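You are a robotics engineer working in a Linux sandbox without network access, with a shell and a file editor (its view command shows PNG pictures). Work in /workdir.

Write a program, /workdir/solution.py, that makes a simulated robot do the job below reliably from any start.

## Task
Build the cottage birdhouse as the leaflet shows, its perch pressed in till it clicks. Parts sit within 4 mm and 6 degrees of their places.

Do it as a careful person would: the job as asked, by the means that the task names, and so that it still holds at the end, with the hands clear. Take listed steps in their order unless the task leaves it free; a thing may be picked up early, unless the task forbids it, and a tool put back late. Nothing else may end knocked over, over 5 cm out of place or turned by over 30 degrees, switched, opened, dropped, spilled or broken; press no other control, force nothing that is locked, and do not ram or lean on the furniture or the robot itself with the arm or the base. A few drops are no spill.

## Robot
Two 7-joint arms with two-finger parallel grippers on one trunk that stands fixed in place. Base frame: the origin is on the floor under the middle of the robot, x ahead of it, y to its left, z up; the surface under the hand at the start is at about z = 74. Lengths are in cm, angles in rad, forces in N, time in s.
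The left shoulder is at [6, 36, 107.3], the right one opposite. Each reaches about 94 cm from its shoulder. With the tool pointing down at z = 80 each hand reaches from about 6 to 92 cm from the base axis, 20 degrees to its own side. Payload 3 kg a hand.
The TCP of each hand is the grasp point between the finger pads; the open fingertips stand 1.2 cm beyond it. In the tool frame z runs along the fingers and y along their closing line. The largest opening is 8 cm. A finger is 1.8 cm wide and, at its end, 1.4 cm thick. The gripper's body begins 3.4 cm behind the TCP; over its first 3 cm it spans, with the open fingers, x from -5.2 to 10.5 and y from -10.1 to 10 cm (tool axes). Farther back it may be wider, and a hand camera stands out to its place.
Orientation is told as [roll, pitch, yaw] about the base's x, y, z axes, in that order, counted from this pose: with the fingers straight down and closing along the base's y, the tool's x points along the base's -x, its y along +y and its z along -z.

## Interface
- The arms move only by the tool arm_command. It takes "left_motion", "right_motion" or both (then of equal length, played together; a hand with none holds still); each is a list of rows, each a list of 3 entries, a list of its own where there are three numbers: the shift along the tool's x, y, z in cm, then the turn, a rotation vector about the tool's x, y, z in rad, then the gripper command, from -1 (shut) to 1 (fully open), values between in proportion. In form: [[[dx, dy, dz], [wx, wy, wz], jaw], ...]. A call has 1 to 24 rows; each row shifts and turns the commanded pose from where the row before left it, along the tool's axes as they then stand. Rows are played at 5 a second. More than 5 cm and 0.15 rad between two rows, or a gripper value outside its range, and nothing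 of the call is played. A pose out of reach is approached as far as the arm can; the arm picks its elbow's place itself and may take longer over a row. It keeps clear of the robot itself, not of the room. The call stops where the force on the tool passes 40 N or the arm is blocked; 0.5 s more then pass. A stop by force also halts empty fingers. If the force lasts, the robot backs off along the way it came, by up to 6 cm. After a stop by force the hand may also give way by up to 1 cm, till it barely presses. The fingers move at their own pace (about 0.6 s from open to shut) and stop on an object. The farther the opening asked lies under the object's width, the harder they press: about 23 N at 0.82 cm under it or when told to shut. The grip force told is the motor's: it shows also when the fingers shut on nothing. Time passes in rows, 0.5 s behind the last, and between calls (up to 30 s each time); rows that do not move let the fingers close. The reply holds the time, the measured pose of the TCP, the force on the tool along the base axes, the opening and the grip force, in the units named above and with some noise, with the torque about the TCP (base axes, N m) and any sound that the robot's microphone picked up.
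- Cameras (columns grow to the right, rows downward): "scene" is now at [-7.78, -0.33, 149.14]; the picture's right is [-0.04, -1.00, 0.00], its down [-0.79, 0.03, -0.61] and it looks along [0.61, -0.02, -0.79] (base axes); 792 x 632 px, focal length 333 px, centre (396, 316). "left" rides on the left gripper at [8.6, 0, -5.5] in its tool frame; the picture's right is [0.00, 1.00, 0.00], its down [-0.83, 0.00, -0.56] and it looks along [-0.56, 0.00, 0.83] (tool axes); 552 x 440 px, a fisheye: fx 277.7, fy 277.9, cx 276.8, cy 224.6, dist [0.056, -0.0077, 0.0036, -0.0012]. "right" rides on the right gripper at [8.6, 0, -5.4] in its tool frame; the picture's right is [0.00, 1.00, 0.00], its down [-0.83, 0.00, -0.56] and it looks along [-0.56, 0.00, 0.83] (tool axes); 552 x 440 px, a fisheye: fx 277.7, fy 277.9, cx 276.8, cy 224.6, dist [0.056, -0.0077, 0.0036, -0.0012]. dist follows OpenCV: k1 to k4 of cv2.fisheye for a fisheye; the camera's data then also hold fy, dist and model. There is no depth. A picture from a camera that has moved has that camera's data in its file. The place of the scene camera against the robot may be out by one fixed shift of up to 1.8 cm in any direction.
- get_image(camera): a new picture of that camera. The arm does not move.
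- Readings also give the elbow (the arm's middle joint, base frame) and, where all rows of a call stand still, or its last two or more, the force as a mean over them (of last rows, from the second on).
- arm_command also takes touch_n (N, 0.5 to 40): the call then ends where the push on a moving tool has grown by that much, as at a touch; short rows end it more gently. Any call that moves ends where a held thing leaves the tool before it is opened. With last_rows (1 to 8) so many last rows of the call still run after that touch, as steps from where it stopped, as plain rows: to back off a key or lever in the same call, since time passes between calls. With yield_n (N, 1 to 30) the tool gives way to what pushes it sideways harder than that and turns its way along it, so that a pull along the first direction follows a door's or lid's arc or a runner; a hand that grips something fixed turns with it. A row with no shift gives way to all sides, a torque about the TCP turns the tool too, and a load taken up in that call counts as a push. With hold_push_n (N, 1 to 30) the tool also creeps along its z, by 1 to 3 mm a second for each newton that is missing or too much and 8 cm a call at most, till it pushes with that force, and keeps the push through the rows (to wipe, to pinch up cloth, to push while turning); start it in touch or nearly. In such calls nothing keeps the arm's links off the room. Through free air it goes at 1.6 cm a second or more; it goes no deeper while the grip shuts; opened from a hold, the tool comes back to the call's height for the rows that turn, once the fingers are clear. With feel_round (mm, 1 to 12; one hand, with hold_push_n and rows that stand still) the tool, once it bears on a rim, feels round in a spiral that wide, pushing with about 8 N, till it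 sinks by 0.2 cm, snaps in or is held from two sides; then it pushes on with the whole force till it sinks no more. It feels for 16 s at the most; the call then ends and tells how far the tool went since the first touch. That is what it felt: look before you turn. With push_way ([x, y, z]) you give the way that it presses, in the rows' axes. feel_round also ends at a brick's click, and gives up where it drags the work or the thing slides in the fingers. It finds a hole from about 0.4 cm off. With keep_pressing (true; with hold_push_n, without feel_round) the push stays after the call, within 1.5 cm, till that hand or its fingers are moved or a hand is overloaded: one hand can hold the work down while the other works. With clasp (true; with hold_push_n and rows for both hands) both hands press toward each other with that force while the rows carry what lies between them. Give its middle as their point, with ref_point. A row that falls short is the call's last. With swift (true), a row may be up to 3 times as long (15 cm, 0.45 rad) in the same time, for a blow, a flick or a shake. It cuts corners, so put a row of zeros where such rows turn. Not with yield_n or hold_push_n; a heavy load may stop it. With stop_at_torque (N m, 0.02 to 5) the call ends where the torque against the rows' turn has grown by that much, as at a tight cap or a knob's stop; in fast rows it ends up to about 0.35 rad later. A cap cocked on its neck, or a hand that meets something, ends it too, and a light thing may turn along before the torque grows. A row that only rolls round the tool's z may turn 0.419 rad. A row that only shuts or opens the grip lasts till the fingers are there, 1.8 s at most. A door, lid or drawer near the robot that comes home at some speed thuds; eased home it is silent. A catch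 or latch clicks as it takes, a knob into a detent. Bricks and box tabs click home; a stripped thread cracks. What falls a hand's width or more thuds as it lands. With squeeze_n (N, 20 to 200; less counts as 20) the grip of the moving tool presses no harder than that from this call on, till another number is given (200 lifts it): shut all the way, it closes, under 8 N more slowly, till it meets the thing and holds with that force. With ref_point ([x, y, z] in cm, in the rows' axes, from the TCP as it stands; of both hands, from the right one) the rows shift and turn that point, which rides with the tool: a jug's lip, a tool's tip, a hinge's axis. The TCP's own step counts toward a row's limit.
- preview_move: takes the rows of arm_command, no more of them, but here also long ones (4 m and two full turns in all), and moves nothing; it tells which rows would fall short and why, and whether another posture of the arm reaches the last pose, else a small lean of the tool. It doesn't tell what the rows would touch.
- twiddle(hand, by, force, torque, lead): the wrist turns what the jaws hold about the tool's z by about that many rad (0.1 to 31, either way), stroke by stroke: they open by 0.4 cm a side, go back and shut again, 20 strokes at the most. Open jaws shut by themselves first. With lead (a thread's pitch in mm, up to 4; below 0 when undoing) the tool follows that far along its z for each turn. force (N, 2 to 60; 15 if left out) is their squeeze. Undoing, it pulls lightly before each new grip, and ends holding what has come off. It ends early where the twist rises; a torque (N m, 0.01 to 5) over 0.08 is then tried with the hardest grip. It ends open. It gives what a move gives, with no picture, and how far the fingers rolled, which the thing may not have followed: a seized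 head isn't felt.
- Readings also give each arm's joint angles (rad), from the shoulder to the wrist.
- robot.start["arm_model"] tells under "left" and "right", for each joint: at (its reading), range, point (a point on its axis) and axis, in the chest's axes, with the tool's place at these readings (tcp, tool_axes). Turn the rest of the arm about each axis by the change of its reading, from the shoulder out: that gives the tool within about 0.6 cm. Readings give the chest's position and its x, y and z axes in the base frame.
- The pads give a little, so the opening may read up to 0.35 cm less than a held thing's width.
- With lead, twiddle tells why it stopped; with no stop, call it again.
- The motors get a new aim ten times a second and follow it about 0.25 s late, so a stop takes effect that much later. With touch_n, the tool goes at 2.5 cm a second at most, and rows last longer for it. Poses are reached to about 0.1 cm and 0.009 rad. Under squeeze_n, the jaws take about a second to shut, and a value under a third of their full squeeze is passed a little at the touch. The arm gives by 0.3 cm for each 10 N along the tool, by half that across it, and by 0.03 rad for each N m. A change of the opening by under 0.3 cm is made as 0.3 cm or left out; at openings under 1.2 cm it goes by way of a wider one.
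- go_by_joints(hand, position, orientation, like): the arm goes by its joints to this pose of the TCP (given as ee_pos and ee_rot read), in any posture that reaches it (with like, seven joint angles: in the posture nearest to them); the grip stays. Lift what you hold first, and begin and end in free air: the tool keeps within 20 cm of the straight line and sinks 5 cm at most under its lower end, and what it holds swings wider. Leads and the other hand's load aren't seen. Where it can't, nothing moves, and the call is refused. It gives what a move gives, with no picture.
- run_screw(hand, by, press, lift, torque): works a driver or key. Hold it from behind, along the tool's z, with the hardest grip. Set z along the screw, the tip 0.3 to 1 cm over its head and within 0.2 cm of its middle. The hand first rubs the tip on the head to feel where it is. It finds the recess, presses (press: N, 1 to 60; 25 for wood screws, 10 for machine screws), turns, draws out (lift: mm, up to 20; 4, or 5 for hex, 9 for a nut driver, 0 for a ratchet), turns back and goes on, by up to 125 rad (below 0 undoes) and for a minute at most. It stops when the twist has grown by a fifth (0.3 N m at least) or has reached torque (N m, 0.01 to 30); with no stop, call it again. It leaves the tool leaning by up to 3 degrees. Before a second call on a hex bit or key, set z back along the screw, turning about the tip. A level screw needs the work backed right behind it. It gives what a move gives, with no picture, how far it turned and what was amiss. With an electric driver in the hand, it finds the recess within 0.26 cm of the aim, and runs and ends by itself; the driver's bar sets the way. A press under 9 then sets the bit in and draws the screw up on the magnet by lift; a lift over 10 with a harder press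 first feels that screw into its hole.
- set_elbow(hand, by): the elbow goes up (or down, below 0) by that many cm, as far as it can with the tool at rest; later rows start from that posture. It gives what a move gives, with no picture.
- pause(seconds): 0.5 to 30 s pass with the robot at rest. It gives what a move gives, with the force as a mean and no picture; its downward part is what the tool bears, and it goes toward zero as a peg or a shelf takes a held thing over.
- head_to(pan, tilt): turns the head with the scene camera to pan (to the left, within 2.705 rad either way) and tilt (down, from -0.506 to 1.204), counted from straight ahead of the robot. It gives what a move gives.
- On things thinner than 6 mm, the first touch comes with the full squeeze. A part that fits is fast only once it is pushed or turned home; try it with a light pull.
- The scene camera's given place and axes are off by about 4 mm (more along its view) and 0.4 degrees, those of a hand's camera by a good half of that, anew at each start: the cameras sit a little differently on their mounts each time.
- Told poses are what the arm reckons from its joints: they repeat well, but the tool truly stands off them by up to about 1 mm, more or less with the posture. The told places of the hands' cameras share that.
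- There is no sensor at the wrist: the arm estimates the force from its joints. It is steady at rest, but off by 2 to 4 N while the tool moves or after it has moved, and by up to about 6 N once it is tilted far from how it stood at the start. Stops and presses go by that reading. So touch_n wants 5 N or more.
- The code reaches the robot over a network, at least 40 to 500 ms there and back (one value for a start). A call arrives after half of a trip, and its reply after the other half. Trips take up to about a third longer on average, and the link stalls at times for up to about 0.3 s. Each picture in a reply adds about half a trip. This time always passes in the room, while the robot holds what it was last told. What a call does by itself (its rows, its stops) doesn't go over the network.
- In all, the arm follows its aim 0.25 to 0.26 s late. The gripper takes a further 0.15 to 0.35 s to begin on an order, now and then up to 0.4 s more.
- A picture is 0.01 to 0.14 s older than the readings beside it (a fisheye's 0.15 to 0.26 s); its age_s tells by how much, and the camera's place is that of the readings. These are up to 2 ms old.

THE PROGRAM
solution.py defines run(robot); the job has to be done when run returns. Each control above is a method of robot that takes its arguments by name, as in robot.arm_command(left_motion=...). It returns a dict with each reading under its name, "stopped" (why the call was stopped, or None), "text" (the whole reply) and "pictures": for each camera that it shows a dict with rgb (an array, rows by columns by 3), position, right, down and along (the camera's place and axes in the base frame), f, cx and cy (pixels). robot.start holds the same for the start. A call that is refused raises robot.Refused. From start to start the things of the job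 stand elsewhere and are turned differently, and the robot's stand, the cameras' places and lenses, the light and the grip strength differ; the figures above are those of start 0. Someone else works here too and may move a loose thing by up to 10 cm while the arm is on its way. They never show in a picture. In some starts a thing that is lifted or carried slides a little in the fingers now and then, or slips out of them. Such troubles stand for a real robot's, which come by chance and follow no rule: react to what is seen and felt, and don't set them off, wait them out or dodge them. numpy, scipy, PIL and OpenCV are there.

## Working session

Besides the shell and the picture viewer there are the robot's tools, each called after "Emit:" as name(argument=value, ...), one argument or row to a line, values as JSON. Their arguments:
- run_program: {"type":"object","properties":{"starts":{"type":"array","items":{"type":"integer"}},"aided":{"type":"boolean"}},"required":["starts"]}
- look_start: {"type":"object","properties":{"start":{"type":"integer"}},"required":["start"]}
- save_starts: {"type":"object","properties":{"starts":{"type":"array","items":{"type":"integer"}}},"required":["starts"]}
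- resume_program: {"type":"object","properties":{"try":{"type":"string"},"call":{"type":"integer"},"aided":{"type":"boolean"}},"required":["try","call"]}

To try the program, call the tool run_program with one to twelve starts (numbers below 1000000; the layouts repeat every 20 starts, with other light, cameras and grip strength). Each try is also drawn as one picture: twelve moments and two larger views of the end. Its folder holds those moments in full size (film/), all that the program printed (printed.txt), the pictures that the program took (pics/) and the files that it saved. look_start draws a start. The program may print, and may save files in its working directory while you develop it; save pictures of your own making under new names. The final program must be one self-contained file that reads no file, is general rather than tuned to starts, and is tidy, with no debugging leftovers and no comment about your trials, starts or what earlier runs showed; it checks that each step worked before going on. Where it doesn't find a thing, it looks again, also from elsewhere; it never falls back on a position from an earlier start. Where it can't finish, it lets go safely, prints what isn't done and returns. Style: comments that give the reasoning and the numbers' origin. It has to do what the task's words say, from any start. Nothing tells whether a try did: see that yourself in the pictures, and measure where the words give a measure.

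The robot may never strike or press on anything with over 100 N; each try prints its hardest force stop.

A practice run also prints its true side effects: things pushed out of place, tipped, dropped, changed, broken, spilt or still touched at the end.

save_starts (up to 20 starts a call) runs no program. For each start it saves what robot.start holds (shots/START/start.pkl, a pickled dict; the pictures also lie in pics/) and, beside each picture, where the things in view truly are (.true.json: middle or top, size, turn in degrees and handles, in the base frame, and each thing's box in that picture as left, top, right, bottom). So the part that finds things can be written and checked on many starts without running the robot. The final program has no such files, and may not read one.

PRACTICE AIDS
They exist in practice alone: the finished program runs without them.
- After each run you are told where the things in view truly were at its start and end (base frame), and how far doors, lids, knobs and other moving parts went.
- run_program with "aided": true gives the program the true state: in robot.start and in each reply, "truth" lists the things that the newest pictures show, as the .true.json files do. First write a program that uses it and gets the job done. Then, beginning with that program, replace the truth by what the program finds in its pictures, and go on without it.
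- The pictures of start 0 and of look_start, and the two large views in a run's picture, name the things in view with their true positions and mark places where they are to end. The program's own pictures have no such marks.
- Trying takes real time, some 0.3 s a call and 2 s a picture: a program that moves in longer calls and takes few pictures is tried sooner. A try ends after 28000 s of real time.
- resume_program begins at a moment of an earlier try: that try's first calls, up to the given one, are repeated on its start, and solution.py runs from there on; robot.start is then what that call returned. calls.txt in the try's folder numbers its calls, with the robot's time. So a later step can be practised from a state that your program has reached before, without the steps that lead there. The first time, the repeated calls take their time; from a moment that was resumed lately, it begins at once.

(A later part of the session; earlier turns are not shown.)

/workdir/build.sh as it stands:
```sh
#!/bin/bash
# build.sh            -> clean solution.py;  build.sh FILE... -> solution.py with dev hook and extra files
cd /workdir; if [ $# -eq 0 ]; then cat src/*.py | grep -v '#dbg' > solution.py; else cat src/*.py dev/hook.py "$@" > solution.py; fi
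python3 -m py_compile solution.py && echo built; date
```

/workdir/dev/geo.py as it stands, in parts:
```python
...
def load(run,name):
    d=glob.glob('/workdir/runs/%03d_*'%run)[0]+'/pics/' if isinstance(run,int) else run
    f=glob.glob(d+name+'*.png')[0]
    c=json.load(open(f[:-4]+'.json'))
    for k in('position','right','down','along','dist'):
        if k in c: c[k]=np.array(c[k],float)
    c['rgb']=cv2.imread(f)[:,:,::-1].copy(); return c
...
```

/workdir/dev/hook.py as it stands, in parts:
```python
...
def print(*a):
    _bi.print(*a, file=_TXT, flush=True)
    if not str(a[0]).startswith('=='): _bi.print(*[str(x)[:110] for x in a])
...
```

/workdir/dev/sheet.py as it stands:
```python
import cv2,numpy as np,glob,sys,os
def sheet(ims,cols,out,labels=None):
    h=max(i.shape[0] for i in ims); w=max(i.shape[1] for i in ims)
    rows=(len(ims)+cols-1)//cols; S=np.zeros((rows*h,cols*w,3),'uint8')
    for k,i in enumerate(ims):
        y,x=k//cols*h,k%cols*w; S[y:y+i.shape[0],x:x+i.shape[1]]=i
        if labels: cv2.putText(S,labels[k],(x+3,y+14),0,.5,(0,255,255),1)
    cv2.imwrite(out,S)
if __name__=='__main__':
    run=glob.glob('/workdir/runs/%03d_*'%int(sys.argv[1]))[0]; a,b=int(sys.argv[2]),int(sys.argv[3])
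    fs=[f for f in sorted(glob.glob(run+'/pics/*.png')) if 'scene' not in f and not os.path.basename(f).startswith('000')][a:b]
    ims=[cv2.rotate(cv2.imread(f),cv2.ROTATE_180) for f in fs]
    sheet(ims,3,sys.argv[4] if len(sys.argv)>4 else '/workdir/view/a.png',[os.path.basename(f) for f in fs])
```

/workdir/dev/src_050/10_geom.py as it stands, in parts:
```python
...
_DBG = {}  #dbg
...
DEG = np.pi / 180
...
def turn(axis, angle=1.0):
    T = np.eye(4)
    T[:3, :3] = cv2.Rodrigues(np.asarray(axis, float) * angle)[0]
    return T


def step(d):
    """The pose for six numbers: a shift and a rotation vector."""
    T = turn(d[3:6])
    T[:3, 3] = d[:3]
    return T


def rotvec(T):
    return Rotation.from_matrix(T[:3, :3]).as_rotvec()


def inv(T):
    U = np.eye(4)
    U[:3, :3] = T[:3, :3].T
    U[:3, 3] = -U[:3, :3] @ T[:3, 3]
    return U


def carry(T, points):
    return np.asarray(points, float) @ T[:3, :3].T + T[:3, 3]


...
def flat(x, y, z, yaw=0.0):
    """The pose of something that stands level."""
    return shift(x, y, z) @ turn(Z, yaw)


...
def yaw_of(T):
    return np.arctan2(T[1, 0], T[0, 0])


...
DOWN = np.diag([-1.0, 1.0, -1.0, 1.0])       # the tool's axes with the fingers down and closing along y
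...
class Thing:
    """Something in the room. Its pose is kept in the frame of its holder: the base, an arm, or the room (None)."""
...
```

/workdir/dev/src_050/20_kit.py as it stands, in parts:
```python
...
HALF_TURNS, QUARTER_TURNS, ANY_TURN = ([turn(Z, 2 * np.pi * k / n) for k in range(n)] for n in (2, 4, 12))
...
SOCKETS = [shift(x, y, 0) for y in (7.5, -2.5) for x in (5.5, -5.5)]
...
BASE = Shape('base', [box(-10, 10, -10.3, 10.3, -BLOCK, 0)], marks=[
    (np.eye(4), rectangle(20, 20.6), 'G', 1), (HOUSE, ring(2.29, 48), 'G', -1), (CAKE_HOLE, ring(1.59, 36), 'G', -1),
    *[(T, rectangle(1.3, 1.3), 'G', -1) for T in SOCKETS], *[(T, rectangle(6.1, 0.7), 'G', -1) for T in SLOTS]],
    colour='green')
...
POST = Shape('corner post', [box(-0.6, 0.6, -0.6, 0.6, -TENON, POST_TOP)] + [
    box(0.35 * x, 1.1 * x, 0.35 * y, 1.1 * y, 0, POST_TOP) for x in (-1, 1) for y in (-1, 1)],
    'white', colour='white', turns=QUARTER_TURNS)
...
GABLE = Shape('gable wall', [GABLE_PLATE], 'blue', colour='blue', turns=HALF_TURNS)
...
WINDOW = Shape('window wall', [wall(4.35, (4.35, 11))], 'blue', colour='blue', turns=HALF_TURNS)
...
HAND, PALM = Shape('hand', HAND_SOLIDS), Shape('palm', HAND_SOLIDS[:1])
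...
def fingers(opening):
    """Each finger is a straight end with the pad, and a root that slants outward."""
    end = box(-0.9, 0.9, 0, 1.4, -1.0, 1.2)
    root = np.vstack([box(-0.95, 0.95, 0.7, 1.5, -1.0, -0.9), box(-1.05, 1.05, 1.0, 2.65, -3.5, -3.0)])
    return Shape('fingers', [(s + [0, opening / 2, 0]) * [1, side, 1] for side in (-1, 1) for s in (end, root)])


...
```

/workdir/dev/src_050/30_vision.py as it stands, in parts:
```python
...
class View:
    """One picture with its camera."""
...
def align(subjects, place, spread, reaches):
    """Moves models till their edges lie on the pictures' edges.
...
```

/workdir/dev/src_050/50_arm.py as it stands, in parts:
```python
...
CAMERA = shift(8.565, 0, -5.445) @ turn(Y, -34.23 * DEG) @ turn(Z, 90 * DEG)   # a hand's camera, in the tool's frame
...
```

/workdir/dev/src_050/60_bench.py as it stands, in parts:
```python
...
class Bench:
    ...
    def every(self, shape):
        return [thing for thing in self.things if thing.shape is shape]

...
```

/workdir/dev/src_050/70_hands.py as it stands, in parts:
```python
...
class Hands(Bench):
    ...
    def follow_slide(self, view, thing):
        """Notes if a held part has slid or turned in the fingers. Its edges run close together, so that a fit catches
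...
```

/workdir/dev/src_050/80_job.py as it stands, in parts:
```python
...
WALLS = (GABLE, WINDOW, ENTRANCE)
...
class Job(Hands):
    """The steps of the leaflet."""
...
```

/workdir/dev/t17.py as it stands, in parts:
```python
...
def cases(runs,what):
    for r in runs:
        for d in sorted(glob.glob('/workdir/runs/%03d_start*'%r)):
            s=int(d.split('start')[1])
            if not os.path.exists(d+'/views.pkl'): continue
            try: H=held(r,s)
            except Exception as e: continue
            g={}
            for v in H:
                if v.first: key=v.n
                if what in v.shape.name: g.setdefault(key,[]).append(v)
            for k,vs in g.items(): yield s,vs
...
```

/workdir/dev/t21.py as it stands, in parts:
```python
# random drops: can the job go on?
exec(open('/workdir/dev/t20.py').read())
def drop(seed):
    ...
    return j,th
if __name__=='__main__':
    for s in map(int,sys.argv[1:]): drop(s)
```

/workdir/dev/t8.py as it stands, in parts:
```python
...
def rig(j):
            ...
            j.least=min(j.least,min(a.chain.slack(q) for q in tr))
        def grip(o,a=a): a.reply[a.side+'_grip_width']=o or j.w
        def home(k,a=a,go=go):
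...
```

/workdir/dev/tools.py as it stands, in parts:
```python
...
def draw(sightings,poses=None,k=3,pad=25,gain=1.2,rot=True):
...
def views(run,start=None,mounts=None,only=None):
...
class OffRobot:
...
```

```bash
cd /workdir && cat > dev/t22.py <<'E'
exec(open('/workdir/dev/tools.py').read())
D='/workdir/runs/050_start384/pics/'
def V(n,mount=np.eye(4),op=8.0):
    j=json.load(open(D+'%03d_left.json'%n)); j['rgb']=cv2.imread(D+'%03d_left.png'%n)[:,:,::-1]
    v=View(j); v.tool=v.pose@inv(CAMERA); v.pose=v.pose@mount; v.screens=[(fingers(op),v.tool),(PALM,v.tool)]; v.n=n; return v
vs=[V(n) for n in (193,197,202,205,210,216,220,228)]
pose=flat(53,-1,76.2,-90*DEG)
x,s=align([(v,BASE,v.screens) for v in vs],lambda x:[inv(v.pose@step(x[6:]))@pose@step(x[:6]) for v in vs],(0.5,0.5,0.1,.002,.002,.03)+(.3,)*3+(.006,)*3,(12,8,5,3,2,2))
print(x,s); mount=step(x[6:]); base=pose@step(x[:6]); print(base[:3,3],yaw_of(base)/DEG)
ims=[]
for n in (418,422,427,432,435,464,524,607,617,621,680,752,770,773):
    v=V(n,mount,0.6); 
    w0=None
    for T in HALF_TURNS: pass
    held=inv(WINDOW.grasps[0].tool)
    scr=[(WINDOW,v.tool@held),(GABLE,base@flat(0,7.5,0))]
    x,s=align([(v,BASE,v.screens+scr+[(POST,base@S) for S in SOCKETS])],lambda x:[inv(v.pose)@base@step(x)],(0.3,0.3,0.03,.002,.002,.03),(12,8,5,3,2,2))
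    b=base@step(x); sg=_DBG['align'][0]
    y,s2=align([(v,WINDOW,[(fingers(1.0),v.tool),(PALM,v.tool)])],lambda y:[inv(v.pose)@v.tool@step(y)@held],(.3,.05,.3,.008,.04,.008),(12,8,5,3,2,2))
    sg2=_DBG['align'][0]
    w=v.tool@step(y)@held; r=inv(b@flat(5.5,2.5,0,90*DEG))@w
    print(n,'base',x[[0,1,2,5]],s,'held',y,s2,'rel',r[:3,3],rotvec(turn(Z,np.pi*(r[0,0]<0))@r))
    if n in (422,773): ims.append(draw(sg+sg2,k=700,pad=10))
h=min(i.shape[0] for i in ims); cv2.imwrite('/tmp/s.png',np.hstack([i[:h] for i in ims]))
E
python3 dev/t22.py
```

```text
[-0.002  0.022 -0.039  0.002 -0.001  0.008  0.1   -0.07  -0.003  0.002 -0.002 -0.001] [0.855 0.767 0.783 0.787 0.85  0.812 0.847 0.73 ]
[53.022 -0.998 76.161] -89.52129999613005
418 base [ 0.003  0.011  0.    -0.   ] [0.825] held [ 0.152 -0.011 -0.092 -0.001  0.016  0.002] [1.] rel [ 0.419 -0.014 11.102] [0.009 0.024 0.007]
422 base [ 0.024  0.005 -0.     0.001] [0.773] held [ 0.171 -0.011 -0.12  -0.     0.014  0.002] [0.995] rel [ 0.345  0.125 11.167] [-0.004  0.009 -0.   ]
427 base [ 0.041  0.031 -0.003  0.001] [0.852] held [ 0.156 -0.012 -0.102 -0.     0.016  0.002] [0.995] rel [ 0.354  0.005 11.091] [-0.004  0.01  -0.   ]
432 base [0.012 0.022 0.009 0.   ] [0.799] held [ 0.174 -0.009 -0.132 -0.     0.013  0.001] [0.995] rel [ 0.216  0.026 11.076] [-0.002  0.008  0.001]
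435 base [ 0.03   0.044  0.013 -0.   ] [0.796] held [ 0.182 -0.009 -0.13  -0.001  0.015  0.001] [0.995] rel [ 0.44   0.032 11.197] [-0.002  0.01   0.002]
464 base [-0.004 -0.011 -0.005 -0.   ] [0.834] held [ 0.183 -0.008 -0.131 -0.001  0.019  0.001] [1.] rel [ 0.352 -0.075 11.147] [-0.002  0.017  0.001]
524 base [0.013 0.004 0.006 0.   ] [0.829] held [ 0.205 -0.011 -0.141  0.     0.034  0.002] [1.] rel [ 0.59   0.127 11.199] [-0.002  0.028  0.004]
607 base [-0.002  0.01   0.001 -0.001] [0.756] held [ 0.219 -0.008 -0.183 -0.     0.057  0.002] [1.] rel [ 1.257 -0.032 11.312] [-0.001  0.052  0.005]
617 base [ 0.042  0.029 -0.004 -0.   ] [0.763] held [ 0.231 -0.009 -0.207  0.     0.057  0.001] [1.] rel [ 0.982  0.05  14.145] [ 0.     0.046 -0.002]
621 base [0.014 0.057 0.005 0.001] [0.802] held [ 0.225 -0.005 -0.193 -0.     0.06   0.   ] [1.] rel [ 0.944  0.03  11.309] [ 0.     0.049 -0.007]
680 base [ 0.022  0.04   0.001 -0.   ] [0.807] held [-0.035 -0.011 -0.062  0.001  0.056  0.   ] [0.851] rel [ 0.719  0.015 11.218] [-0.     0.05  -0.007]
752 base [ 0.035  0.063  0.005 -0.   ] [0.823] held [-0.    -0.012 -0.039  0.001  0.063  0.001] [0.881] rel [ 1.075  0.075 11.189] [0.001 0.06  0.004]
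770 base [ 0.034  0.017 -0.012 -0.   ] [0.799] held [ 0.263 -0.004 -0.24   0.     0.094  0.001] [1.] rel [ 1.492  0.165 11.497] [0.004 0.091 0.005]
773 base [ 0.025  0.032 -0.006  0.001] [0.826] held [ 0.053 -0.01  -0.044  0.     0.055  0.   ] [0.761] rel [ 0.772 -0.197 11.129] [0.004 0.053 0.004]
```

View /tmp/s.png

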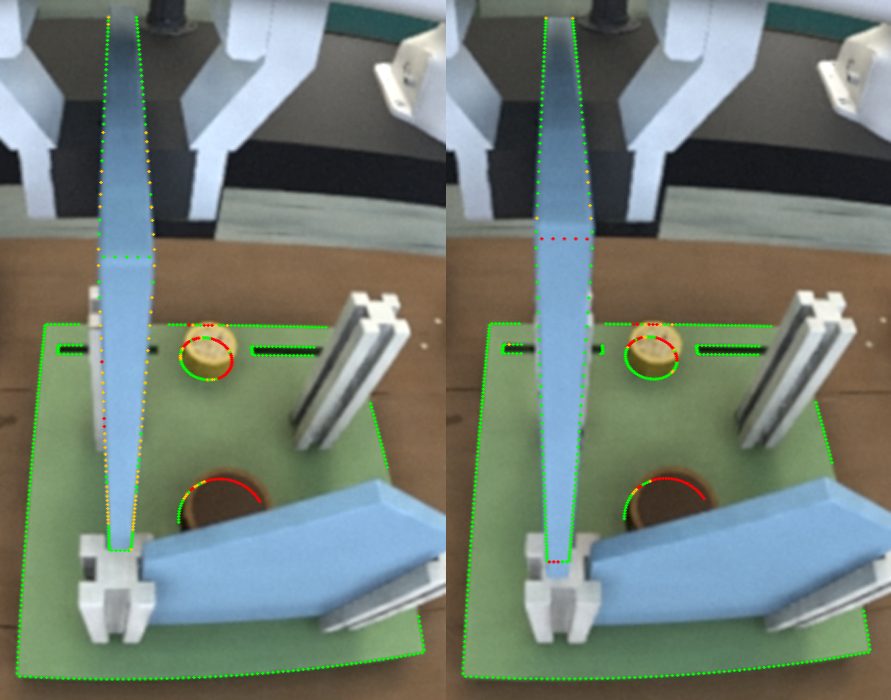

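```bash
cd /workdir && cat dev/t20.py | head -50; ls runs | grep -c .; ls -d runs/*/views.pkl | awk -F/ '{print substr($2,1,3)}' | uniq -c | tail -20
```

```text
exec(open('/workdir/dev/t8.py').read().split("if __name__")[0])
def state_job(run,start,n=-1,step=None):
    d=rundir(run,start)
    st=pickle.load(open(d+'/views.pkl','rb'))[n]['state'] if step is None else [v for k,v in pickle.load(open(d+'/states.pkl','rb')).items() if step in k][0]['state']
    j=Job(OffRobot(start))
    for a in j.arms: a.aim=a.lookout; a.reply=dict(a.reply); a.reply[a.side+'_joint angles']=a.homes[0]
    j.things=[Thing(_SHAPES[n],T) for n,T,_ in st['things']]
    ob=lambda h: None if h is None else getattr(j,h) if isinstance(h,str) else j.things[h]
    for t,(_,_,h) in zip(j.things,st['things']): t.holder=ob(h)
    for t,T in zip(j.things,st['seats']): t.seat=T
    j.__dict__.update(st['extra']); j.base=j.every(BASE)[0]; j.least=9
    return j
185
      1 027
      6 028
     12 029
     12 030
      1 031
      1 032
     12 033
     12 034
      3 037
     10 040
      6 041
     12 042
      1 043
      1 044
     12 045
      1 046
      1 047
      1 048
      1 049
      1 051
```

```bash
cd /workdir && cat > dev/t23.py <<'E'
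exec(open('/workdir/dev/t20.py').read())
def dbg(*a): pass
def held_views(run,start,shapes):
    def only(i,l):
        st=l['state']
        if not st: return False
        k=st['arms'][l['side']=='right']['load']
        return k is not None and st['things'][k][0] in shapes
    return [v for v in views(run,start,only=only) if v]
class A: pass
def job_at(v,start):
    st=v.log['state']; j=Job(OffRobot(start))
    j.things=[Thing(_SHAPES[n],T) for n,T,_ in st['things']]
    ob=lambda h: None if h is None else getattr(j,h) if isinstance(h,str) else j.things[h]
    for t,(_,_,h) in zip(j.things,st['things']): t.holder=ob(h)
    for t,T in zip(j.things,st['seats']): t.seat=T
    j.base=j.every(BASE)[0]; arm=getattr(j,v.side); v.arm=arm; arm.reply=dict(arm.reply)
    P=v.log['pose']; arm.reply[v.side+'_ee_pos']=P[:3,3]; arm.reply[v.side+'_ee_rot']=Rotation.from_matrix(P[:3,:3]@DOWN[:3,:3]).as_euler('xyz'); arm.reply[v.side+'_grip_width']=v.log['opening']
    arm.load=j.things[st['arms'][v.side=='right']['load']]
    return j,arm
if __name__=='__main__':
  for run in map(int,sys.argv[1:]):
    for d in sorted(glob.glob('/workdir/runs/%03d_start*'%run)):
        s=int(d.split('start')[1]); last=None
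        for v in held_views(run,s,[w.name for w in WALLS]):
            j,arm=job_at(v,s); t=arm.load
            j.follow_slide(v,t); g,a,b=_DBG['slide']
            tip=lambda T:(carry(T@seat,(0,0,0))-carry(seat,(0,0,0))).round(2)
            seat=v.log['state']['seats'][j.things.index(t)]
            print(run,s,v.n,t.name[:4],'kept %.2f slid %+.2f turned %+.2f'%(g[0],g[1]+.19-g[0],g[2]+1.7*.19-g[0]),tip(a),tip(b),flush=True)
E
(timeout 560 python3 dev/t23.py 45 > /tmp/a.txt 2>&1 & timeout 560 python3 dev/t23.py 42 > /tmp/b.txt 2>&1; wait); wc -l /tmp/a.txt /tmp/b.txt; cat /tmp/a.txt /tmp/b.txt | awk '$8>0.04 || $10>0.04' | head -70; tail -3 /tmp/a.txt
```

```text
   97 /tmp/a.txt
   96 /tmp/b.txt
  193 total
45 371 55 gabl kept 0.95 slid +0.05 turned +0.05 [-0.04 -0.05 -0.05] [-0.05 -0.05 -0.05]
45 371 67 entr kept 0.72 slid +0.19 turned +0.21 [-0.03 -0.05 -0.11] [-0.05 -0.06 -0.11]
45 372 46 gabl kept 0.72 slid +0.15 turned +0.28 [ 0.23 -0.03 -0.12] [ 0.22 -0.03 -0.06]
45 372 49 wind kept 0.83 slid +0.02 turned +0.15 [ 0.19 -0.   -0.12] [ 0.18 -0.   -0.13]
45 372 50 wind kept 0.84 slid +0.02 turned +0.14 [ 0.2  -0.01 -0.11] [ 0.2 -0.  -0.1]
45 372 53 wind kept 0.79 slid +0.12 turned +0.18 [-0.01  0.01  0.07] [0.83 0.01 0.53]
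45 372 54 wind kept 0.90 slid +0.06 turned +0.10 [-0.01  0.    0.05] [-0.07  0.01  0.01]
45 372 57 entr kept 0.71 slid +0.08 turned +0.17 [-0.01 -0.    0.52] [0.12 0.   0.  ]
45 372 58 entr kept 0.64 slid +0.17 turned +0.27 [-0.14 -0.01  0.38] [ 0.22 -0.01  0.01]
45 373 49 gabl kept 0.83 slid +0.17 turned +0.14 [-0.01 -0.01 -0.18] [-0.02 -0.01 -0.17]
45 373 50 gabl kept 0.81 slid +0.17 turned +0.17 [-0.03 -0.02 -0.15] [-0.03 -0.02 -0.17]
45 373 53 wind kept 0.87 slid +0.13 turned +0.13 [-0.06 -0.01 -0.11] [-0.05 -0.01 -0.14]
45 373 61 entr kept 0.74 slid +0.16 turned +0.16 [-0.   -0.04  0.05] [-0.   -0.04  0.04]
45 373 62 entr kept 0.74 slid +0.12 turned +0.13 [-0.01 -0.02  0.09] [-0.01 -0.03  0.03]
45 374 47 gabl kept 0.92 slid +0.02 turned +0.05 [ 0.11 -0.04 -0.09] [ 0.13 -0.03 -0.09]
45 374 48 gabl kept 0.86 slid +0.14 turned +0.14 [ 0.09 -0.04 -0.09] [ 0.13 -0.03 -0.09]
45 374 51 wind kept 0.75 slid +0.24 turned +0.24 [ 0.25 -0.03 -0.17] [ 0.25 -0.03 -0.17]
45 374 55 wind kept 0.85 slid +0.14 turned +0.14 [-0.   -0.    0.16] [-0.04 -0.01  0.16]
45 374 56 wind kept 0.83 slid +0.17 turned +0.17 [-0.   -0.    0.15] [-0.04 -0.    0.14]
45 374 59 entr kept 0.76 slid +0.19 turned +0.14 [ 0.04 -0.04 -0.14] [ 0.09 -0.05 -0.1 ]
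45 375 47 gabl kept 0.78 slid +0.22 turned +0.21 [-0.11 -0.03 -0.  ] [-0.13 -0.03  0.02]
45 375 55 wind kept 0.82 slid +0.17 turned +0.17 [ 0.03 -0.01 -0.07] [ 0.01 -0.02 -0.1 ]
45 375 56 wind kept 0.83 slid +0.17 turned +0.17 [ 0.03 -0.02 -0.09] [ 0.02 -0.02 -0.11]
45 375 57 wind kept 0.83 slid +0.17 turned +0.17 [ 0.03 -0.02 -0.09] [ 0.03 -0.02 -0.12]
45 375 60 entr kept 0.83 slid +0.09 turned +0.09 [ 0.03 -0.04 -0.09] [ 0.04 -0.05 -0.09]
45 375 61 entr kept 0.79 slid +0.10 turned +0.11 [-0.04 -0.02  0.32] [ 0.03 -0.04 -0.11]
45 376 48 gabl kept 0.82 slid +0.11 turned +0.08 [-0.09 -0.05  1.12] [-0.14 -0.05  1.19]
45 376 49 gabl kept 0.68 slid +0.20 turned +0.26 [ 0.27 -0.04 -0.16] [ 0.27 -0.03 -0.1 ]
45 376 50 gabl kept 0.75 slid +0.17 turned +0.22 [-0.12  0.    0.02] [0.23 0.   0.07]
45 376 53 wind kept 0.85 slid +0.15 turned +0.15 [ 0.2  -0.03 -0.22] [ 0.2  -0.03 -0.22]
45 376 54 wind kept 0.85 slid +0.00 turned +0.15 [ 0.21 -0.03 -0.19] [ 0.2  -0.03 -0.17]
45 376 55 wind kept 0.85 slid +0.03 turned +0.15 [-0.08 -0.04  0.04] [ 0.19 -0.04 -0.08]
45 376 56 wind kept 0.82 slid +0.15 turned +0.18 [ 0.22 -0.03 -0.16] [ 0.22 -0.03 -0.17]
45 376 59 wind kept 0.83 slid +0.16 turned +0.17 [-0.04 -0.02  0.07] [-0.74 -0.02 -0.49]
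45 376 63 entr kept 0.77 slid +0.14 turned +0.11 [-0.14 -0.06  0.06] [-0.16 -0.06  0.08]
45 376 64 entr kept 0.81 slid +0.02 turned +0.07 [ 0.09 -0.07 -0.07] [ 0.05 -0.05  0.06]
45 376 65 entr kept 0.73 slid +0.10 turned +0.17 [ 0.17 -0.07 -0.08] [ 0.14 -0.06  0.07]
45 377 54 gabl kept 0.80 slid +0.20 turned +0.20 [-0.02 -0.   -0.09] [-0.02  0.01 -0.07]
45 377 58 wind kept 0.88 slid +0.12 turned +0.12 [ 0.12 -0.   -0.24] [ 0.1  -0.   -0.23]
45 378 55 gabl kept 0.80 slid +0.20 turned +0.19 [ 0.05 -0.   -0.14] [ 0.07  0.   -0.15]
45 378 59 wind kept 0.70 slid +0.30 turned +0.30 [0.06 0.01 0.06] [0.07 0.01 0.06]
45 378 67 entr kept 0.83 slid +0.06 turned +0.06 [ 0.05 -0.02 -0.1 ] [ 0.06 -0.02 -0.11]
45 378 68 entr kept 0.71 slid +0.11 turned +0.14 [ 0.01 -0.01 -0.09] [-0.87 -0.05 -0.2 ]
45 379 63 gabl kept 0.85 slid +0.09 turned +0.15 [ 0.05  0.02 -0.47] [-0.01  0.01 -0.18]
45 379 64 gabl kept 0.92 slid -0.05 turned +0.05 [-0.02  0.02 -0.18] [-0.01  0.   -0.17]
45 379 67 wind kept 0.70 slid +0.30 turned +0.30 [ 0.24  0.02 -0.14] [ 0.22  0.01 -0.09]
45 380 50 gabl kept 0.87 slid +0.12 turned +0.12 [-0.06 -0.01 -0.05] [-0.07 -0.01 -0.06]
45 380 51 gabl kept 0.81 slid +0.14 turned +0.14 [-0.01 -0.01 -0.06] [ 0.09 -0.01 -0.05]
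45 380 54 wind kept 0.70 slid +0.30 turned +0.30 [ 0.06 -0.    0.08] [ 0.08 -0.    0.03]
45 380 59 wind kept 0.64 slid +0.36 turned +0.36 [ 0.05 -0.01  0.13] [ 0.02 -0.01  0.1 ]
45 380 64 entr kept 0.84 slid +0.10 turned +0.10 [ 0.04 -0.02 -0.08] [ 0.02 -0.03 -0.09]
45 380 65 entr kept 0.68 slid +0.13 turned +0.15 [ 0.04 -0.01  0.27] [-0.69 -0.03 -0.14]
45 380 66 entr kept 0.76 slid +0.11 turned +0.11 [ 0.03 -0.01 -0.07] [ 0.01 -0.02 -0.08]
45 381 50 wind kept 0.73 slid +0.27 turned +0.27 [ 0.17 -0.01 -0.09] [ 0.15 -0.01 -0.06]
45 381 54 wind kept 0.91 slid +0.06 turned +0.08 [-0.04  0.    0.05] [-0.08  0.    0.04]
45 381 55 wind kept 0.87 slid +0.13 turned +0.13 [-0.05 -0.    0.05] [-0.09 -0.    0.03]
45 381 58 entr kept 0.80 slid +0.05 turned +0.03 [ 0.08 -0.01 -0.51] [ 0.1  -0.02 -0.41]
42 360 51 gabl kept 0.88 slid +0.12 turned +0.12 [ 0.04 -0.02 -0.14] [ 0.04 -0.02 -0.16]
42 360 52 gabl kept 0.88 slid +0.12 turned +0.12 [ 0.03 -0.04 -0.14] [ 0.03 -0.04 -0.15]
42 360 55 wind kept 0.84 slid +0.16 turned +0.16 [ 0.15  0.   -0.2 ] [ 0.13  0.   -0.19]
42 360 56 wind kept 0.85 slid +0.15 turned +0.15 [ 0.15  0.01 -0.21] [ 0.13  0.01 -0.19]
42 360 57 wind kept 0.85 slid +0.15 turned +0.15 [ 0.15  0.01 -0.2 ] [ 0.13  0.01 -0.2 ]
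42 360 60 wind kept 0.89 slid +0.10 turned +0.10 [ 0.03 -0.03  0.06] [-0.05 -0.03  0.  ]
42 360 61 wind kept 0.86 slid +0.13 turned +0.13 [ 0.02 -0.03  0.06] [-0.05 -0.03  0.  ]
42 360 64 entr kept 0.76 slid +0.24 turned +0.22 [ 0.15 -0.02 -0.05] [ 0.18 -0.02 -0.07]
42 361 45 gabl kept 0.95 slid +0.05 turned +0.05 [ 0.01 -0.03 -0.04] [ 0.01 -0.02 -0.06]
42 361 49 wind kept 0.85 slid +0.15 turned +0.15 [-0.02 -0.02 -0.08] [-0.03 -0.02 -0.07]
42 361 50 wind kept 0.85 slid +0.15 turned +0.15 [-0.03 -0.03 -0.07] [-0.04 -0.03 -0.06]
42 361 58 entr kept 0.77 slid +0.10 turned +0.02 [-0.12 -0.06  0.47] [-0.04 -0.05  0.02]
42 361 59 entr kept 0.71 slid +0.11 turned +0.15 [-0.02 -0.04 -0.08] [-0.64 -0.05 -0.14]
45 381 55 wind kept 0.87 slid +0.13 turned +0.13 [-0.05 -0.    0.05] [-0.09 -0.    0.03]
45 381 58 entr kept 0.80 slid +0.05 turned +0.03 [ 0.08 -0.01 -0.51] [ 0.1  -0.02 -0.41]
45 381 59 entr kept 0.80 slid +0.03 turned -0.04 [ 0.05 -0.   -0.5 ] [ 0.09 -0.   -0.42]
```

```bash
cd /workdir && python3 - <<'E'
import glob,re,collections
S=collections.defaultdict(list)
for f in sorted(glob.glob('runs/0[34]*/log.txt')):
    if int(f[5:8])<33: continue
    name=None;n=0
    for l in open(f):
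        if l.startswith('=='):
            m=re.match(r'== (.*) call',l); 
            if m.group(1)!=name: n=0
            name=m.group(1)
        elif l.startswith('   . left '): n+=1
        elif l.startswith('   . rel '): S[re.sub(r' \d','',name)].append((n,f[5:17])); n=0
for k,v in S.items():
    print(k,len(v),sorted(collections.Counter(n for n,_ in v).items()),[(n,f) for n,f in v if n>4])
E
python3 - <<'E'
import pickle
L=pickle.load(open('/workdir/runs/045_start376/views.pkl','rb'))
print([t for t in L[54]['truth'] if 'window' in t['name']])
E
```

```text
seed cake 66 [(1, 65), (2, 1)] []
nest plug 55 [(1, 53), (3, 1), (4, 1)] []
corner post 215 [(1, 198), (2, 3), (3, 4), (4, 7), (11, 1), (12, 2)] [(11, '033_start235'), (12, '034_start243'), (12, '042_start368')]
gable wall 53 [(1, 53)] []
window wall 106 [(1, 104), (2, 1), (3, 1)] []
entrance wall 53 [(1, 51), (2, 1), (5, 1)] [(5, '034_start247')]
picket fence 100 [(1, 79), (2, 9), (3, 3), (4, 5), (5, 1), (6, 2), (25, 1)] [(6, '033_start234'), (6, '034_start252'), (25, '041_start214'), (5, '042_start365')]
roof 48 [(1, 48)] []
finch 47 [(1, 41), (2, 2), (3, 1), (4, 1), (7, 1), (11, 1)] [(11, '034_start244'), (7, '034_start250')]
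[{'name': 'window wall', 'centre': [55.8, -6.6, 92.8], 'size': [8.7, 11.0, 0.6], 'yaw': 180.0, 'tilt': 90, 'foot_top_z': [87.3, 98.3]}, {'name': 'window wall', 'centre': [48.6, 24.6, 80.3], 'size': [8.7, 11.0, 0.6], 'yaw': -91.0, 'tilt': 90, 'foot_top_z': [74.8, 85.8]}]
```

```bash
cd /workdir && ./build.sh && cmp solution.py runs/050_start383/solution.py && echo "identical to run 050"
```

```text
built
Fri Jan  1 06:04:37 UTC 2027
identical to run 050
```

Emit:
run_program(
  starts=[395,396,397,398,399,400,401,402],
)

```text
start 395: the program ran to its end; ended at 1285 s after 656 calls; force stops 0; side effects: none; picture: runs/052_start395/film.png
truly, at the start (base frame, cm): birdhouse base middle [69.8, 6.2, 75.1], turned -113.0 degrees; nest plug middle [65.8, -40.4, 75.5], turned 30.0 degrees; seed cake middle [46.1, -41.2, 75.5], turned -63.0 degrees; corner post middle [50.8, 45.2, 80.8], turned -101.0 degrees; corner post middle [56.5, 44.1, 80.8], turned -101.0 degrees; corner post middle [62.2, 43.0, 80.8], turned -101.0 degrees; corner post middle [67.9, 41.9, 80.8], turned -101.0 degrees; window wall middle [51.6, 30.3, 80.3], turned -98.0 degrees; window wall middle [57.5, 29.5, 80.3], turned -98.0 degrees; entrance wall middle [63.0, 28.8, 82.9], turned -98.0 degrees; gable wall middle [69.1, 27.9, 82.9], turned -98.0 degrees; picket fence middle [50.1, -22.7, 77.4], turned -87.0 degrees; picket fence middle [55.3, -22.4, 77.4], turned -87.0 degrees; birdhouse roof middle [71.2, -21.4, 79.0], turned 50.0 degrees; carved finch middle [47.1, 7.5, 74.9], turned 59.0 degrees; perch middle [49.1, 0.8, 74.6], turned -107.0 degrees
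truly, at the end (base frame, cm): birdhouse base middle [53.0, -1.1, 75.1], turned -90.0 degrees; seed cake middle [45.4, -1.1, 76.3], turned 13.0 degrees; corner post middle [50.5, 4.5, 80.8], turned 179.0 degrees; corner post middle [50.5, -6.5, 80.8], turned 180.0 degrees; corner post middle [60.5, -6.6, 80.8], turned -88.0 degrees; window wall middle [55.5, -6.6, 81.7], turned 179.0 degrees; entrance wall middle [50.0, -1.1, 84.3], turned -91.0 degrees; picket fence middle [44.7, -7.0, 77.6], turned -90.0 degrees; picket fence middle [44.8, 5.0, 77.6], turned -90.0 degrees; birdhouse roof middle [55.6, -1.1, 90.0], turned 90.0 degrees; carved finch middle [55.6, -0.7, 96.4], turned -90.0 degrees; perch middle [47.7, -1.0, 82.2], turned -91.0 degrees; post rack middle [59.4, 43.6, 75.1], turned -101.0 degrees; wall rack middle [60.5, 29.1, 75.3], turned -98.0 degrees; trim rack middle [52.9, -25.8, 75.0], turned -87.0 degrees
The birdhouse is built.

start 396: the program ran to its end; ended at 1380 s after 615 calls; force stops 0; side effects: none; picture: runs/052_start396/film.png
truly, at the start (base frame, cm): birdhouse base middle [57.1, 1.8, 75.1], turned -126.0 degrees; nest plug middle [40.5, -43.7, 75.5], turned 127.0 degrees; seed cake middle [71.2, -54.8, 75.5], turned -111.0 degrees; corner post middle [58.5, 38.6, 80.8], turned -84.0 degrees; corner post middle [64.2, 39.2, 80.8], turned -84.0 degrees; corner post middle [70.0, 39.9, 80.8], turned -84.0 degrees; corner post middle [75.7, 40.5, 80.8], turned -84.0 degrees; window wall middle [42.6, 24.7, 80.3], turned -91.0 degrees; window wall middle [48.6, 24.6, 80.3], turned -91.0 degrees; entrance wall middle [54.1, 24.5, 82.9], turned -91.0 degrees; gable wall middle [60.3, 24.4, 82.9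], turned -91.0 degrees; picket fence middle [44.0, -27.0, 77.4], turned -77.0 degrees; picket fence middle [49.0, -25.8, 77.4], turned -77.0 degrees; birdhouse roof middle [67.7, -28.9, 79.0], turned 112.0 degrees; carved finch middle [55.5, -53.2, 74.9], turned 142.0 degrees; perch middle [52.4, -18.0, 74.6], turned -103.0 degrees
truly, at the end (base frame, cm): birdhouse base middle [53.0, -1.1, 75.1], turned -90.0 degrees; nest plug middle [55.6, -1.1, 76.3], turned -130.0 degrees; seed cake middle [45.3, -1.1, 76.3], turned -40.0 degrees; corner post middle [50.5, 4.4, 80.8], turned -91.0 degrees; corner post middle [50.5, -6.6, 80.8], turned -179.0 degrees; corner post middle [60.5, 4.4, 80.8], turned 179.0 degrees; corner post middle [60.6, -6.6, 80.8], turned -179.0 degrees; window wall middle [55.6, -6.6, 81.7], turned -180.0 degrees; window wall middle [55.5, 4.4, 81.7], turned -180.0 degrees; entrance wall middle [50.1, -1.1, 84.3], turned -90.0 degrees; gable wall middle [60.6, -1.1, 84.3], turned -90.0 degrees; picket fence middle [44.7, -7.1, 77.6], turned 90.0 degrees; picket fence middle [44.7, 4.9, 77.6], turned -90.0 degrees; birdhouse roof middle [55.6, -1.1, 90.0], turned 90.0 degrees; carved finch middle [55.6, -0.7, 96.4], turned -90.0 degrees; perch middle [47.8, -1.1, 82.2], turned -90.0 degrees
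seed cake: the seed cake does not sit in the fingers as it should
The birdhouse is built.

start 397: the program ran to its end; ended at 1691 s after 729 calls; force stops 0; side effects: none; picture: runs/052_start397/film.png
truly, at the start (base frame, cm): birdhouse base middle [64.2, -24.2, 75.1], turned 173.0 degrees; nest plug middle [56.3, -65.5, 75.5], turned -49.0 degrees; seed cake middle [36.4, -53.1, 75.5], turned -92.0 degrees; corner post middle [47.2, 25.4, 80.8], turned -100.0 degrees; corner post middle [52.9, 24.4, 80.8], turned -100.0 degrees; corner post middle [58.6, 23.4, 80.8], turned -100.0 degrees; corner post middle [64.4, 22.4, 80.8], turned -100.0 degrees; window wall middle [40.7, 4.4, 80.3], turned -78.0 degrees; window wall middle [46.5, 5.7, 80.3], turned -78.0 degrees; entrance wall middle [52.0, 6.8, 82.9], turned -78.0 degrees; gable wall middle [58.0, 8.1, 82.9], turned -78.0 degrees; picket fence middle [41.3, -38.7, 77.4], turned -89.0 degrees; picket fence middle [46.5, -38.5, 77.4], turned -89.0 degrees; birdhouse roof middle [68.1, -49.4, 79.0], turned 57.0 degrees; carved finch middle [34.2, -33.2, 74.9], turned 75.0 degrees; perch middle [47.9, -22.2, 74.6], turned -74.0 degrees
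truly, at the end (base frame, cm): birdhouse base middle [51.4, -13.0, 75.1], turned -90.0 degrees; nest plug middle [53.8, -13.0, 76.3], turned 32.0 degrees; seed cake middle [43.6, -13.1, 76.3], turned -135.0 degrees; corner post middle [48.8, -7.5, 80.8], turned -178.0 degrees; corner post middle [48.9, -18.5, 80.8], turned 178.0 degrees; corner post middle [58.9, -7.4, 80.8], turned 178.0 degrees; corner post middle [58.9, -18.5, 80.8], turned -179.0 degrees; window wall middle [53.9, -18.5, 81.7], turned -180.0 degrees; window wall middle [53.8, -7.4, 81.7], turned -180.0 degrees; entrance wall middle [48.4, -13.0, 84.3], turned -90.0 degrees; gable wall middle [58.9, -12.9, 84.3], turned -90.0 degrees; picket fence middle [43.1, -19.1, 77.6], turned 90.0 degrees; picket fence middle [43.1, -7.1, 77.6], turned 90.0 degrees; birdhouse roof middle [53.8, -13.0, 90.0], turned 90.0 degrees; carved finch middle [53.7, -12.5, 96.4], turned -89.0 degrees; perch middle [46.2, -13.0, 82.2], turned -90.0 degrees
base: the base has slipped out of the fingers
finch: the finch has slipped out of the fingers
The birdhouse is built.

start 398: the program ran to its end; ended at 1447 s after 717 calls; force stops 0; side effects: none; picture: runs/052_start398/film.png
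truly, at the start (base frame, cm): birdhouse base middle [50.9, 7.6, 75.1], turned 82.0 degrees; nest plug middle [39.4, -37.2, 75.5], turned 101.0 degrees; seed cake middle [34.8, -50.3, 75.5], turned -27.0 degrees; corner post middle [47.8, 42.7, 80.8], turned -83.0 degrees; corner post middle [53.5, 43.5, 80.8], turned -83.0 degrees; corner post middle [59.3, 44.2, 80.8], turned -83.0 degrees; corner post middle [65.1, 44.9, 80.8], turned -83.0 degrees; window wall middle [47.7, 27.7, 80.3], turned -91.0 degrees; window wall middle [53.7, 27.6, 80.3], turned -91.0 degrees; entrance wall middle [59.3, 27.5, 82.9], turned -91.0 degrees; gable wall middle [65.4, 27.4, 82.9], turned -91.0 degrees; picket fence middle [34.7, -19.7, 77.4], turned -80.0 degrees; picket fence middle [39.8, -18.8, 77.4], turned -80.0 degrees; birdhouse roof middle [55.8, -28.7, 79.0], turned 169.0 degrees; carved finch middle [31.9, -35.9, 74.9], turned -101.0 degrees; perch middle [45.7, -6.3, 74.6], turned -87.0 degrees
truly, at the end (base frame, cm): birdhouse base middle [53.7, -0.8, 75.1], turned -90.0 degrees; nest plug middle [56.1, -0.8, 76.3], turned -170.0 degrees; seed cake middle [45.9, -0.9, 76.3], turned 113.0 degrees; corner post middle [61.2, -6.3, 80.8], turned -180.0 degrees; corner post middle [61.1, 4.7, 80.8], turned 179.0 degrees; corner post middle [51.2, -6.3, 80.8], turned -180.0 degrees; corner post middle [51.1, 4.7, 80.8], turned -180.0 degrees; window wall middle [56.1, -6.3, 81.7], turned 180.0 degrees; window wall middle [56.0, 4.7, 81.7], turned 180.0 degrees; entrance wall middle [50.6, -0.8, 84.3], turned -90.0 degrees; gable wall middle [61.1, -0.8, 84.3], turned -90.0 degrees; picket fence middle [45.4, -6.9, 77.6], turned -90.0 degrees; picket fence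 middle [45.3, 5.2, 77.6], turned -90.0 degrees; birdhouse roof middle [56.2, -0.8, 90.0], turned 90.0 degrees; carved finch middle [56.2, -0.4, 96.4], turned -90.0 degrees; perch middle [48.4, -0.8, 82.2], turned -90.0 degrees
corner post 2: the corner post has slipped out of the fingers
The birdhouse is built.

start 399: the program ran to its end; ended at 1252 s after 751 calls; force stops 0; side effects: none; picture: runs/052_start399/film.png
truly, at the start (base frame, cm): birdhouse base middle [64.1, -2.5, 75.1], turned -114.0 degrees; nest plug middle [58.7, -40.6, 75.5], turned -166.0 degrees; seed cake middle [50.7, -54.5, 75.5], turned 26.0 degrees; corner post middle [49.5, 33.3, 80.8], turned -79.0 degrees; corner post middle [55.2, 34.5, 80.8], turned -79.0 degrees; corner post middle [60.9, 35.6, 80.8], turned -79.0 degrees; corner post middle [66.6, 36.7, 80.8], turned -79.0 degrees; window wall middle [46.9, 19.6, 80.3], turned -93.0 degrees; window wall middle [52.9, 19.3, 80.3], turned -93.0 degrees; entrance wall middle [58.4, 18.9, 82.9], turned -93.0 degrees; gable wall middle [64.6, 18.6, 82.9], turned -93.0 degrees; picket fence middle [46.2, -28.5, 77.4], turned -93.0 degrees; picket fence middle [51.4, -28.8, 77.4], turned -93.0 degrees; birdhouse roof middle [77.9, -31.6, 79.0], turned -77.0 degrees; carved finch middle [61.3, -23.4, 74.9], turned 3.0 degrees; perch middle [46.1, -14.5, 74.6], turned -74.0 degrees
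truly, at the end (base frame, cm): birdhouse base middle [53.1, 1.0, 75.1], turned -90.0 degrees; nest plug middle [55.6, 0.9, 76.3], turned -127.0 degrees; seed cake middle [45.4, 1.0, 76.3], turned 31.0 degrees; corner post middle [60.6, -4.6, 80.8], turned 180.0 degrees; corner post middle [60.7, 6.4, 80.8], turned 180.0 degrees; corner post middle [50.5, -4.5, 80.8], turned -180.0 degrees; corner post middle [50.6, 6.5, 80.8], turned 180.0 degrees; window wall middle [55.6, -4.5, 81.7], turned 179.0 degrees; window wall middle [56.0, 7.8, 80.4], turned -147.0 degrees; entrance wall middle [58.4, 18.9, 82.9], turned -93.0 degrees; gable wall middle [60.7, 0.8, 84.3], turned -91.0 degrees; picket fence middle [46.2, -28.5, 77.4], turned -93.0 degrees; picket fence middle [51.4, -28.8, 77.4], turned -93.0 degrees; birdhouse roof middle [77.9, -31.6, 79.0], turned -77.0 degrees; carved finch middle [61.3, -23.4, 74.9], turned 3.0 degrees; perch middle [46.1, -14.5, 74.6], turned -74.0 degrees
base: the base has slipped out of the fingers
window wall 2: the window wall does not go in
window wall 2: the base is not where it should be
window wall 2: the window wall has slipped out of the fingers
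window wall 2: there is no way to take the window wall
window wall 2: there is no way to take the window wall
window wall 2: there is no way to take the window wall
window wall 2: there is no way to take the window wall
Not done: window wall 2, entrance wall, perch, picket fence 1, picket fence 2, roof, finch, turn of the finch

start 400: the program ran to its end; ended at 1259 s after 624 calls; force stops 0; side effects: none; picture: runs/052_start400/film.png
truly, at the start (base frame, cm): birdhouse base middle [65.3, 2.4, 75.1], turned -2.0 degrees; nest plug middle [36.4, -45.1, 75.5], turned 44.0 degrees; seed cake middle [32.3, -13.9, 75.5], turned -149.0 degrees; corner post middle [35.7, 41.5, 80.8], turned -107.0 degrees; corner post middle [41.3, 39.8, 80.8], turned -107.0 degrees; corner post middle [46.8, 38.0, 80.8], turned -107.0 degrees; corner post middle [52.3, 36.3, 80.8], turned -107.0 degrees; window wall middle [31.3, 20.7, 80.3], turned -89.0 degrees; window wall middle [37.3, 20.9, 80.3], turned -89.0 degrees; entrance wall middle [42.8, 20.9, 82.9], turned -89.0 degrees; gable wall middle [49.0, 21.1, 82.9], turned -89.0 degrees; picket fence middle [34.3, -27.7, 77.4], turned -98.0 degrees; picket fence middle [39.5, -28.5, 77.4], turned -98.0 degrees; birdhouse roof middle [54.9, -31.1, 79.0], turned 178.0 degrees; carved finch middle [43.6, -6.1, 74.9], turned 55.0 degrees; perch middle [43.1, -13.6, 74.6], turned -100.0 degrees
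truly, at the end (base frame, cm): birdhouse base middle [53.5, 1.3, 75.1], turned -90.0 degrees; nest plug middle [55.9, 1.3, 76.3], turned 173.0 degrees; seed cake middle [45.7, 1.2, 76.3], turned -79.0 degrees; corner post middle [51.0, 6.8, 80.8], turned 180.0 degrees; corner post middle [50.9, -4.2, 80.8], turned 179.0 degrees; corner post middle [61.0, 6.7, 80.8], turned 179.0 degrees; corner post middle [60.9, -4.3, 80.8], turned -179.0 degrees; window wall middle [55.8, -4.3, 81.7], turned -1.0 degrees; window wall middle [55.9, 6.8, 81.7], turned 179.0 degrees; entrance wall middle [50.5, 1.3, 84.3], turned -90.0 degrees; gable wall middle [60.9, 1.2, 84.3], turned -90.0 degrees; picket fence middle [45.1, -4.6, 77.6], turned 89.0 degrees; picket fence middle [45.2, 7.4, 77.6], turned 90.0 degrees; birdhouse roof middle [56.0, 1.3, 90.0], turned 89.0 degrees; carved finch middle [56.0, 1.7, 96.4], turned -91.0 degrees; perch middle [48.2, 1.3, 82.2], turned -90.0 degrees
The birdhouse is built.

start 401: the program ran to its end; ended at 1357 s after 692 calls; force stops 1, the hardest at 40 N; side effects: none; picture: runs/052_start401/film.png
truly, at the start (base frame, cm): birdhouse base middle [52.7, -8.3, 75.1], turned 43.0 degrees; nest plug middle [33.9, -56.3, 75.5], turned 89.0 degrees; seed cake middle [40.3, -62.3, 75.5], turned -120.0 degrees; corner post middle [38.4, 30.0, 80.8], turned -99.0 degrees; corner post middle [44.2, 29.1, 80.8], turned -99.0 degrees; corner post middle [49.9, 28.1, 80.8], turned -99.0 degrees; corner post middle [55.6, 27.1, 80.8], turned -99.0 degrees; window wall middle [37.1, 14.8, 80.3], turned -88.0 degrees; window wall middle [43.1, 15.0, 80.3], turned -88.0 degrees; entrance wall middle [48.6, 15.2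, 82.9], turned -88.0 degrees; gable wall middle [54.8, 15.4, 82.9], turned -88.0 degrees; picket fence middle [39.3, -39.0, 77.4], turned -107.0 degrees; picket fence middle [44.3, -40.6, 77.4], turned -107.0 degrees; birdhouse roof middle [61.2, -35.9, 79.0], turned -34.0 degrees; carved finch middle [30.8, -8.8, 74.9], turned 115.0 degrees; perch middle [33.5, -19.7, 74.6], turned -87.0 degrees
truly, at the end (base frame, cm): birdhouse base middle [55.3, -3.0, 75.1], turned -90.0 degrees; nest plug middle [57.8, -2.9, 76.3], turned 95.0 degrees; seed cake middle [47.6, -3.0, 76.3], turned -31.0 degrees; corner post middle [62.8, -8.6, 80.8], turned -179.0 degrees; corner post middle [62.8, 2.5, 80.8], turned 179.0 degrees; corner post middle [52.7, -8.5, 80.8], turned -90.0 degrees; corner post middle [52.8, 2.5, 80.8], turned -90.0 degrees; window wall middle [57.8, -8.5, 81.7], turned 180.0 degrees; window wall middle [57.9, 2.5, 81.7], turned -180.0 degrees; entrance wall middle [52.3, -3.0, 84.3], turned -90.0 degrees; gable wall middle [62.8, -3.0, 84.3], turned -90.0 degrees; picket fence middle [46.9, -9.0, 77.6], turned 90.0 degrees; picket fence middle [47.1, 3.0, 77.6], turned -90.0 degrees; birdhouse roof middle [57.9, -3.0, 90.0], turned -90.0 degrees; carved finch middle [57.9, -2.6, 96.4], turned -90.0 degrees; perch middle [50.1, -3.0, 82.2], turned -90.0 degrees
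seed cake: the jaws missed the seed cake
The birdhouse is built.

start 402: the program ran to its end; ended at 1362 s after 640 calls; force stops 0; side effects: none; picture: runs/052_start402/film.png
truly, at the start (base frame, cm): birdhouse base middle [51.2, -5.5, 75.1], turned 86.0 degrees; nest plug middle [44.4, -58.4, 75.5], turned -88.0 degrees; seed cake middle [51.8, -24.3, 75.5], turned 169.0 degrees; corner post middle [47.0, 32.8, 80.8], turned -69.0 degrees; corner post middle [52.4, 34.9, 80.8], turned -69.0 degrees; corner post middle [57.8, 36.9, 80.8], turned -69.0 degrees; corner post middle [63.2, 39.0, 80.8], turned -69.0 degrees; window wall middle [27.2, 18.2, 80.3], turned -98.0 degrees; window wall middle [33.1, 17.3, 80.3], turned -98.0 degrees; entrance wall middle [38.6, 16.5, 82.9], turned -98.0 degrees; gable wall middle [44.7, 15.6, 82.9], turned -98.0 degrees; picket fence middle [30.0, -36.6, 77.4], turned -55.0 degrees; picket fence middle [34.3, -33.6, 77.4], turned -55.0 degrees; birdhouse roof middle [59.3, -37.7, 79.0], turned -171.0 degrees; carved finch middle [36.6, -52.6, 74.9], turned 40.0 degrees; perch middle [28.7, -9.5, 74.6], turned -71.0 degrees
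truly, at the end (base frame, cm): birdhouse base middle [53.5, -3.1, 75.1], turned -90.0 degrees; nest plug middle [56.0, -3.2, 76.3], turned -99.0 degrees; seed cake middle [45.8, -3.2, 76.3], turned 140.0 degrees; corner post middle [61.1, -8.6, 80.8], turned -180.0 degrees; corner post middle [61.0, 2.4, 80.8], turned 180.0 degrees; corner post middle [51.1, -8.6, 80.8], turned -180.0 degrees; corner post middle [51.0, 2.3, 80.8], turned -179.0 degrees; window wall middle [56.0, -8.6, 81.7], turned 0.0 degrees; window wall middle [56.0, 2.4, 81.7], turned -179.0 degrees; entrance wall middle [50.5, -3.1, 84.3], turned -90.0 degrees; gable wall middle [61.0, -3.0, 84.3], turned -90.0 degrees; picket fence middle [45.3, -9.2, 77.6], turned 90.0 degrees; picket fence middle [45.2, 2.8, 77.6], turned 90.0 degrees; birdhouse roof middle [56.1, -3.1, 90.0], turned 91.0 degrees; carved finch middle [56.1, -2.6, 96.4], turned -90.0 degrees; perch middle [48.3, -3.1, 82.2], turned -90.0 degrees
finch: the finch has slipped out of the fingers
The birdhouse is built.
```

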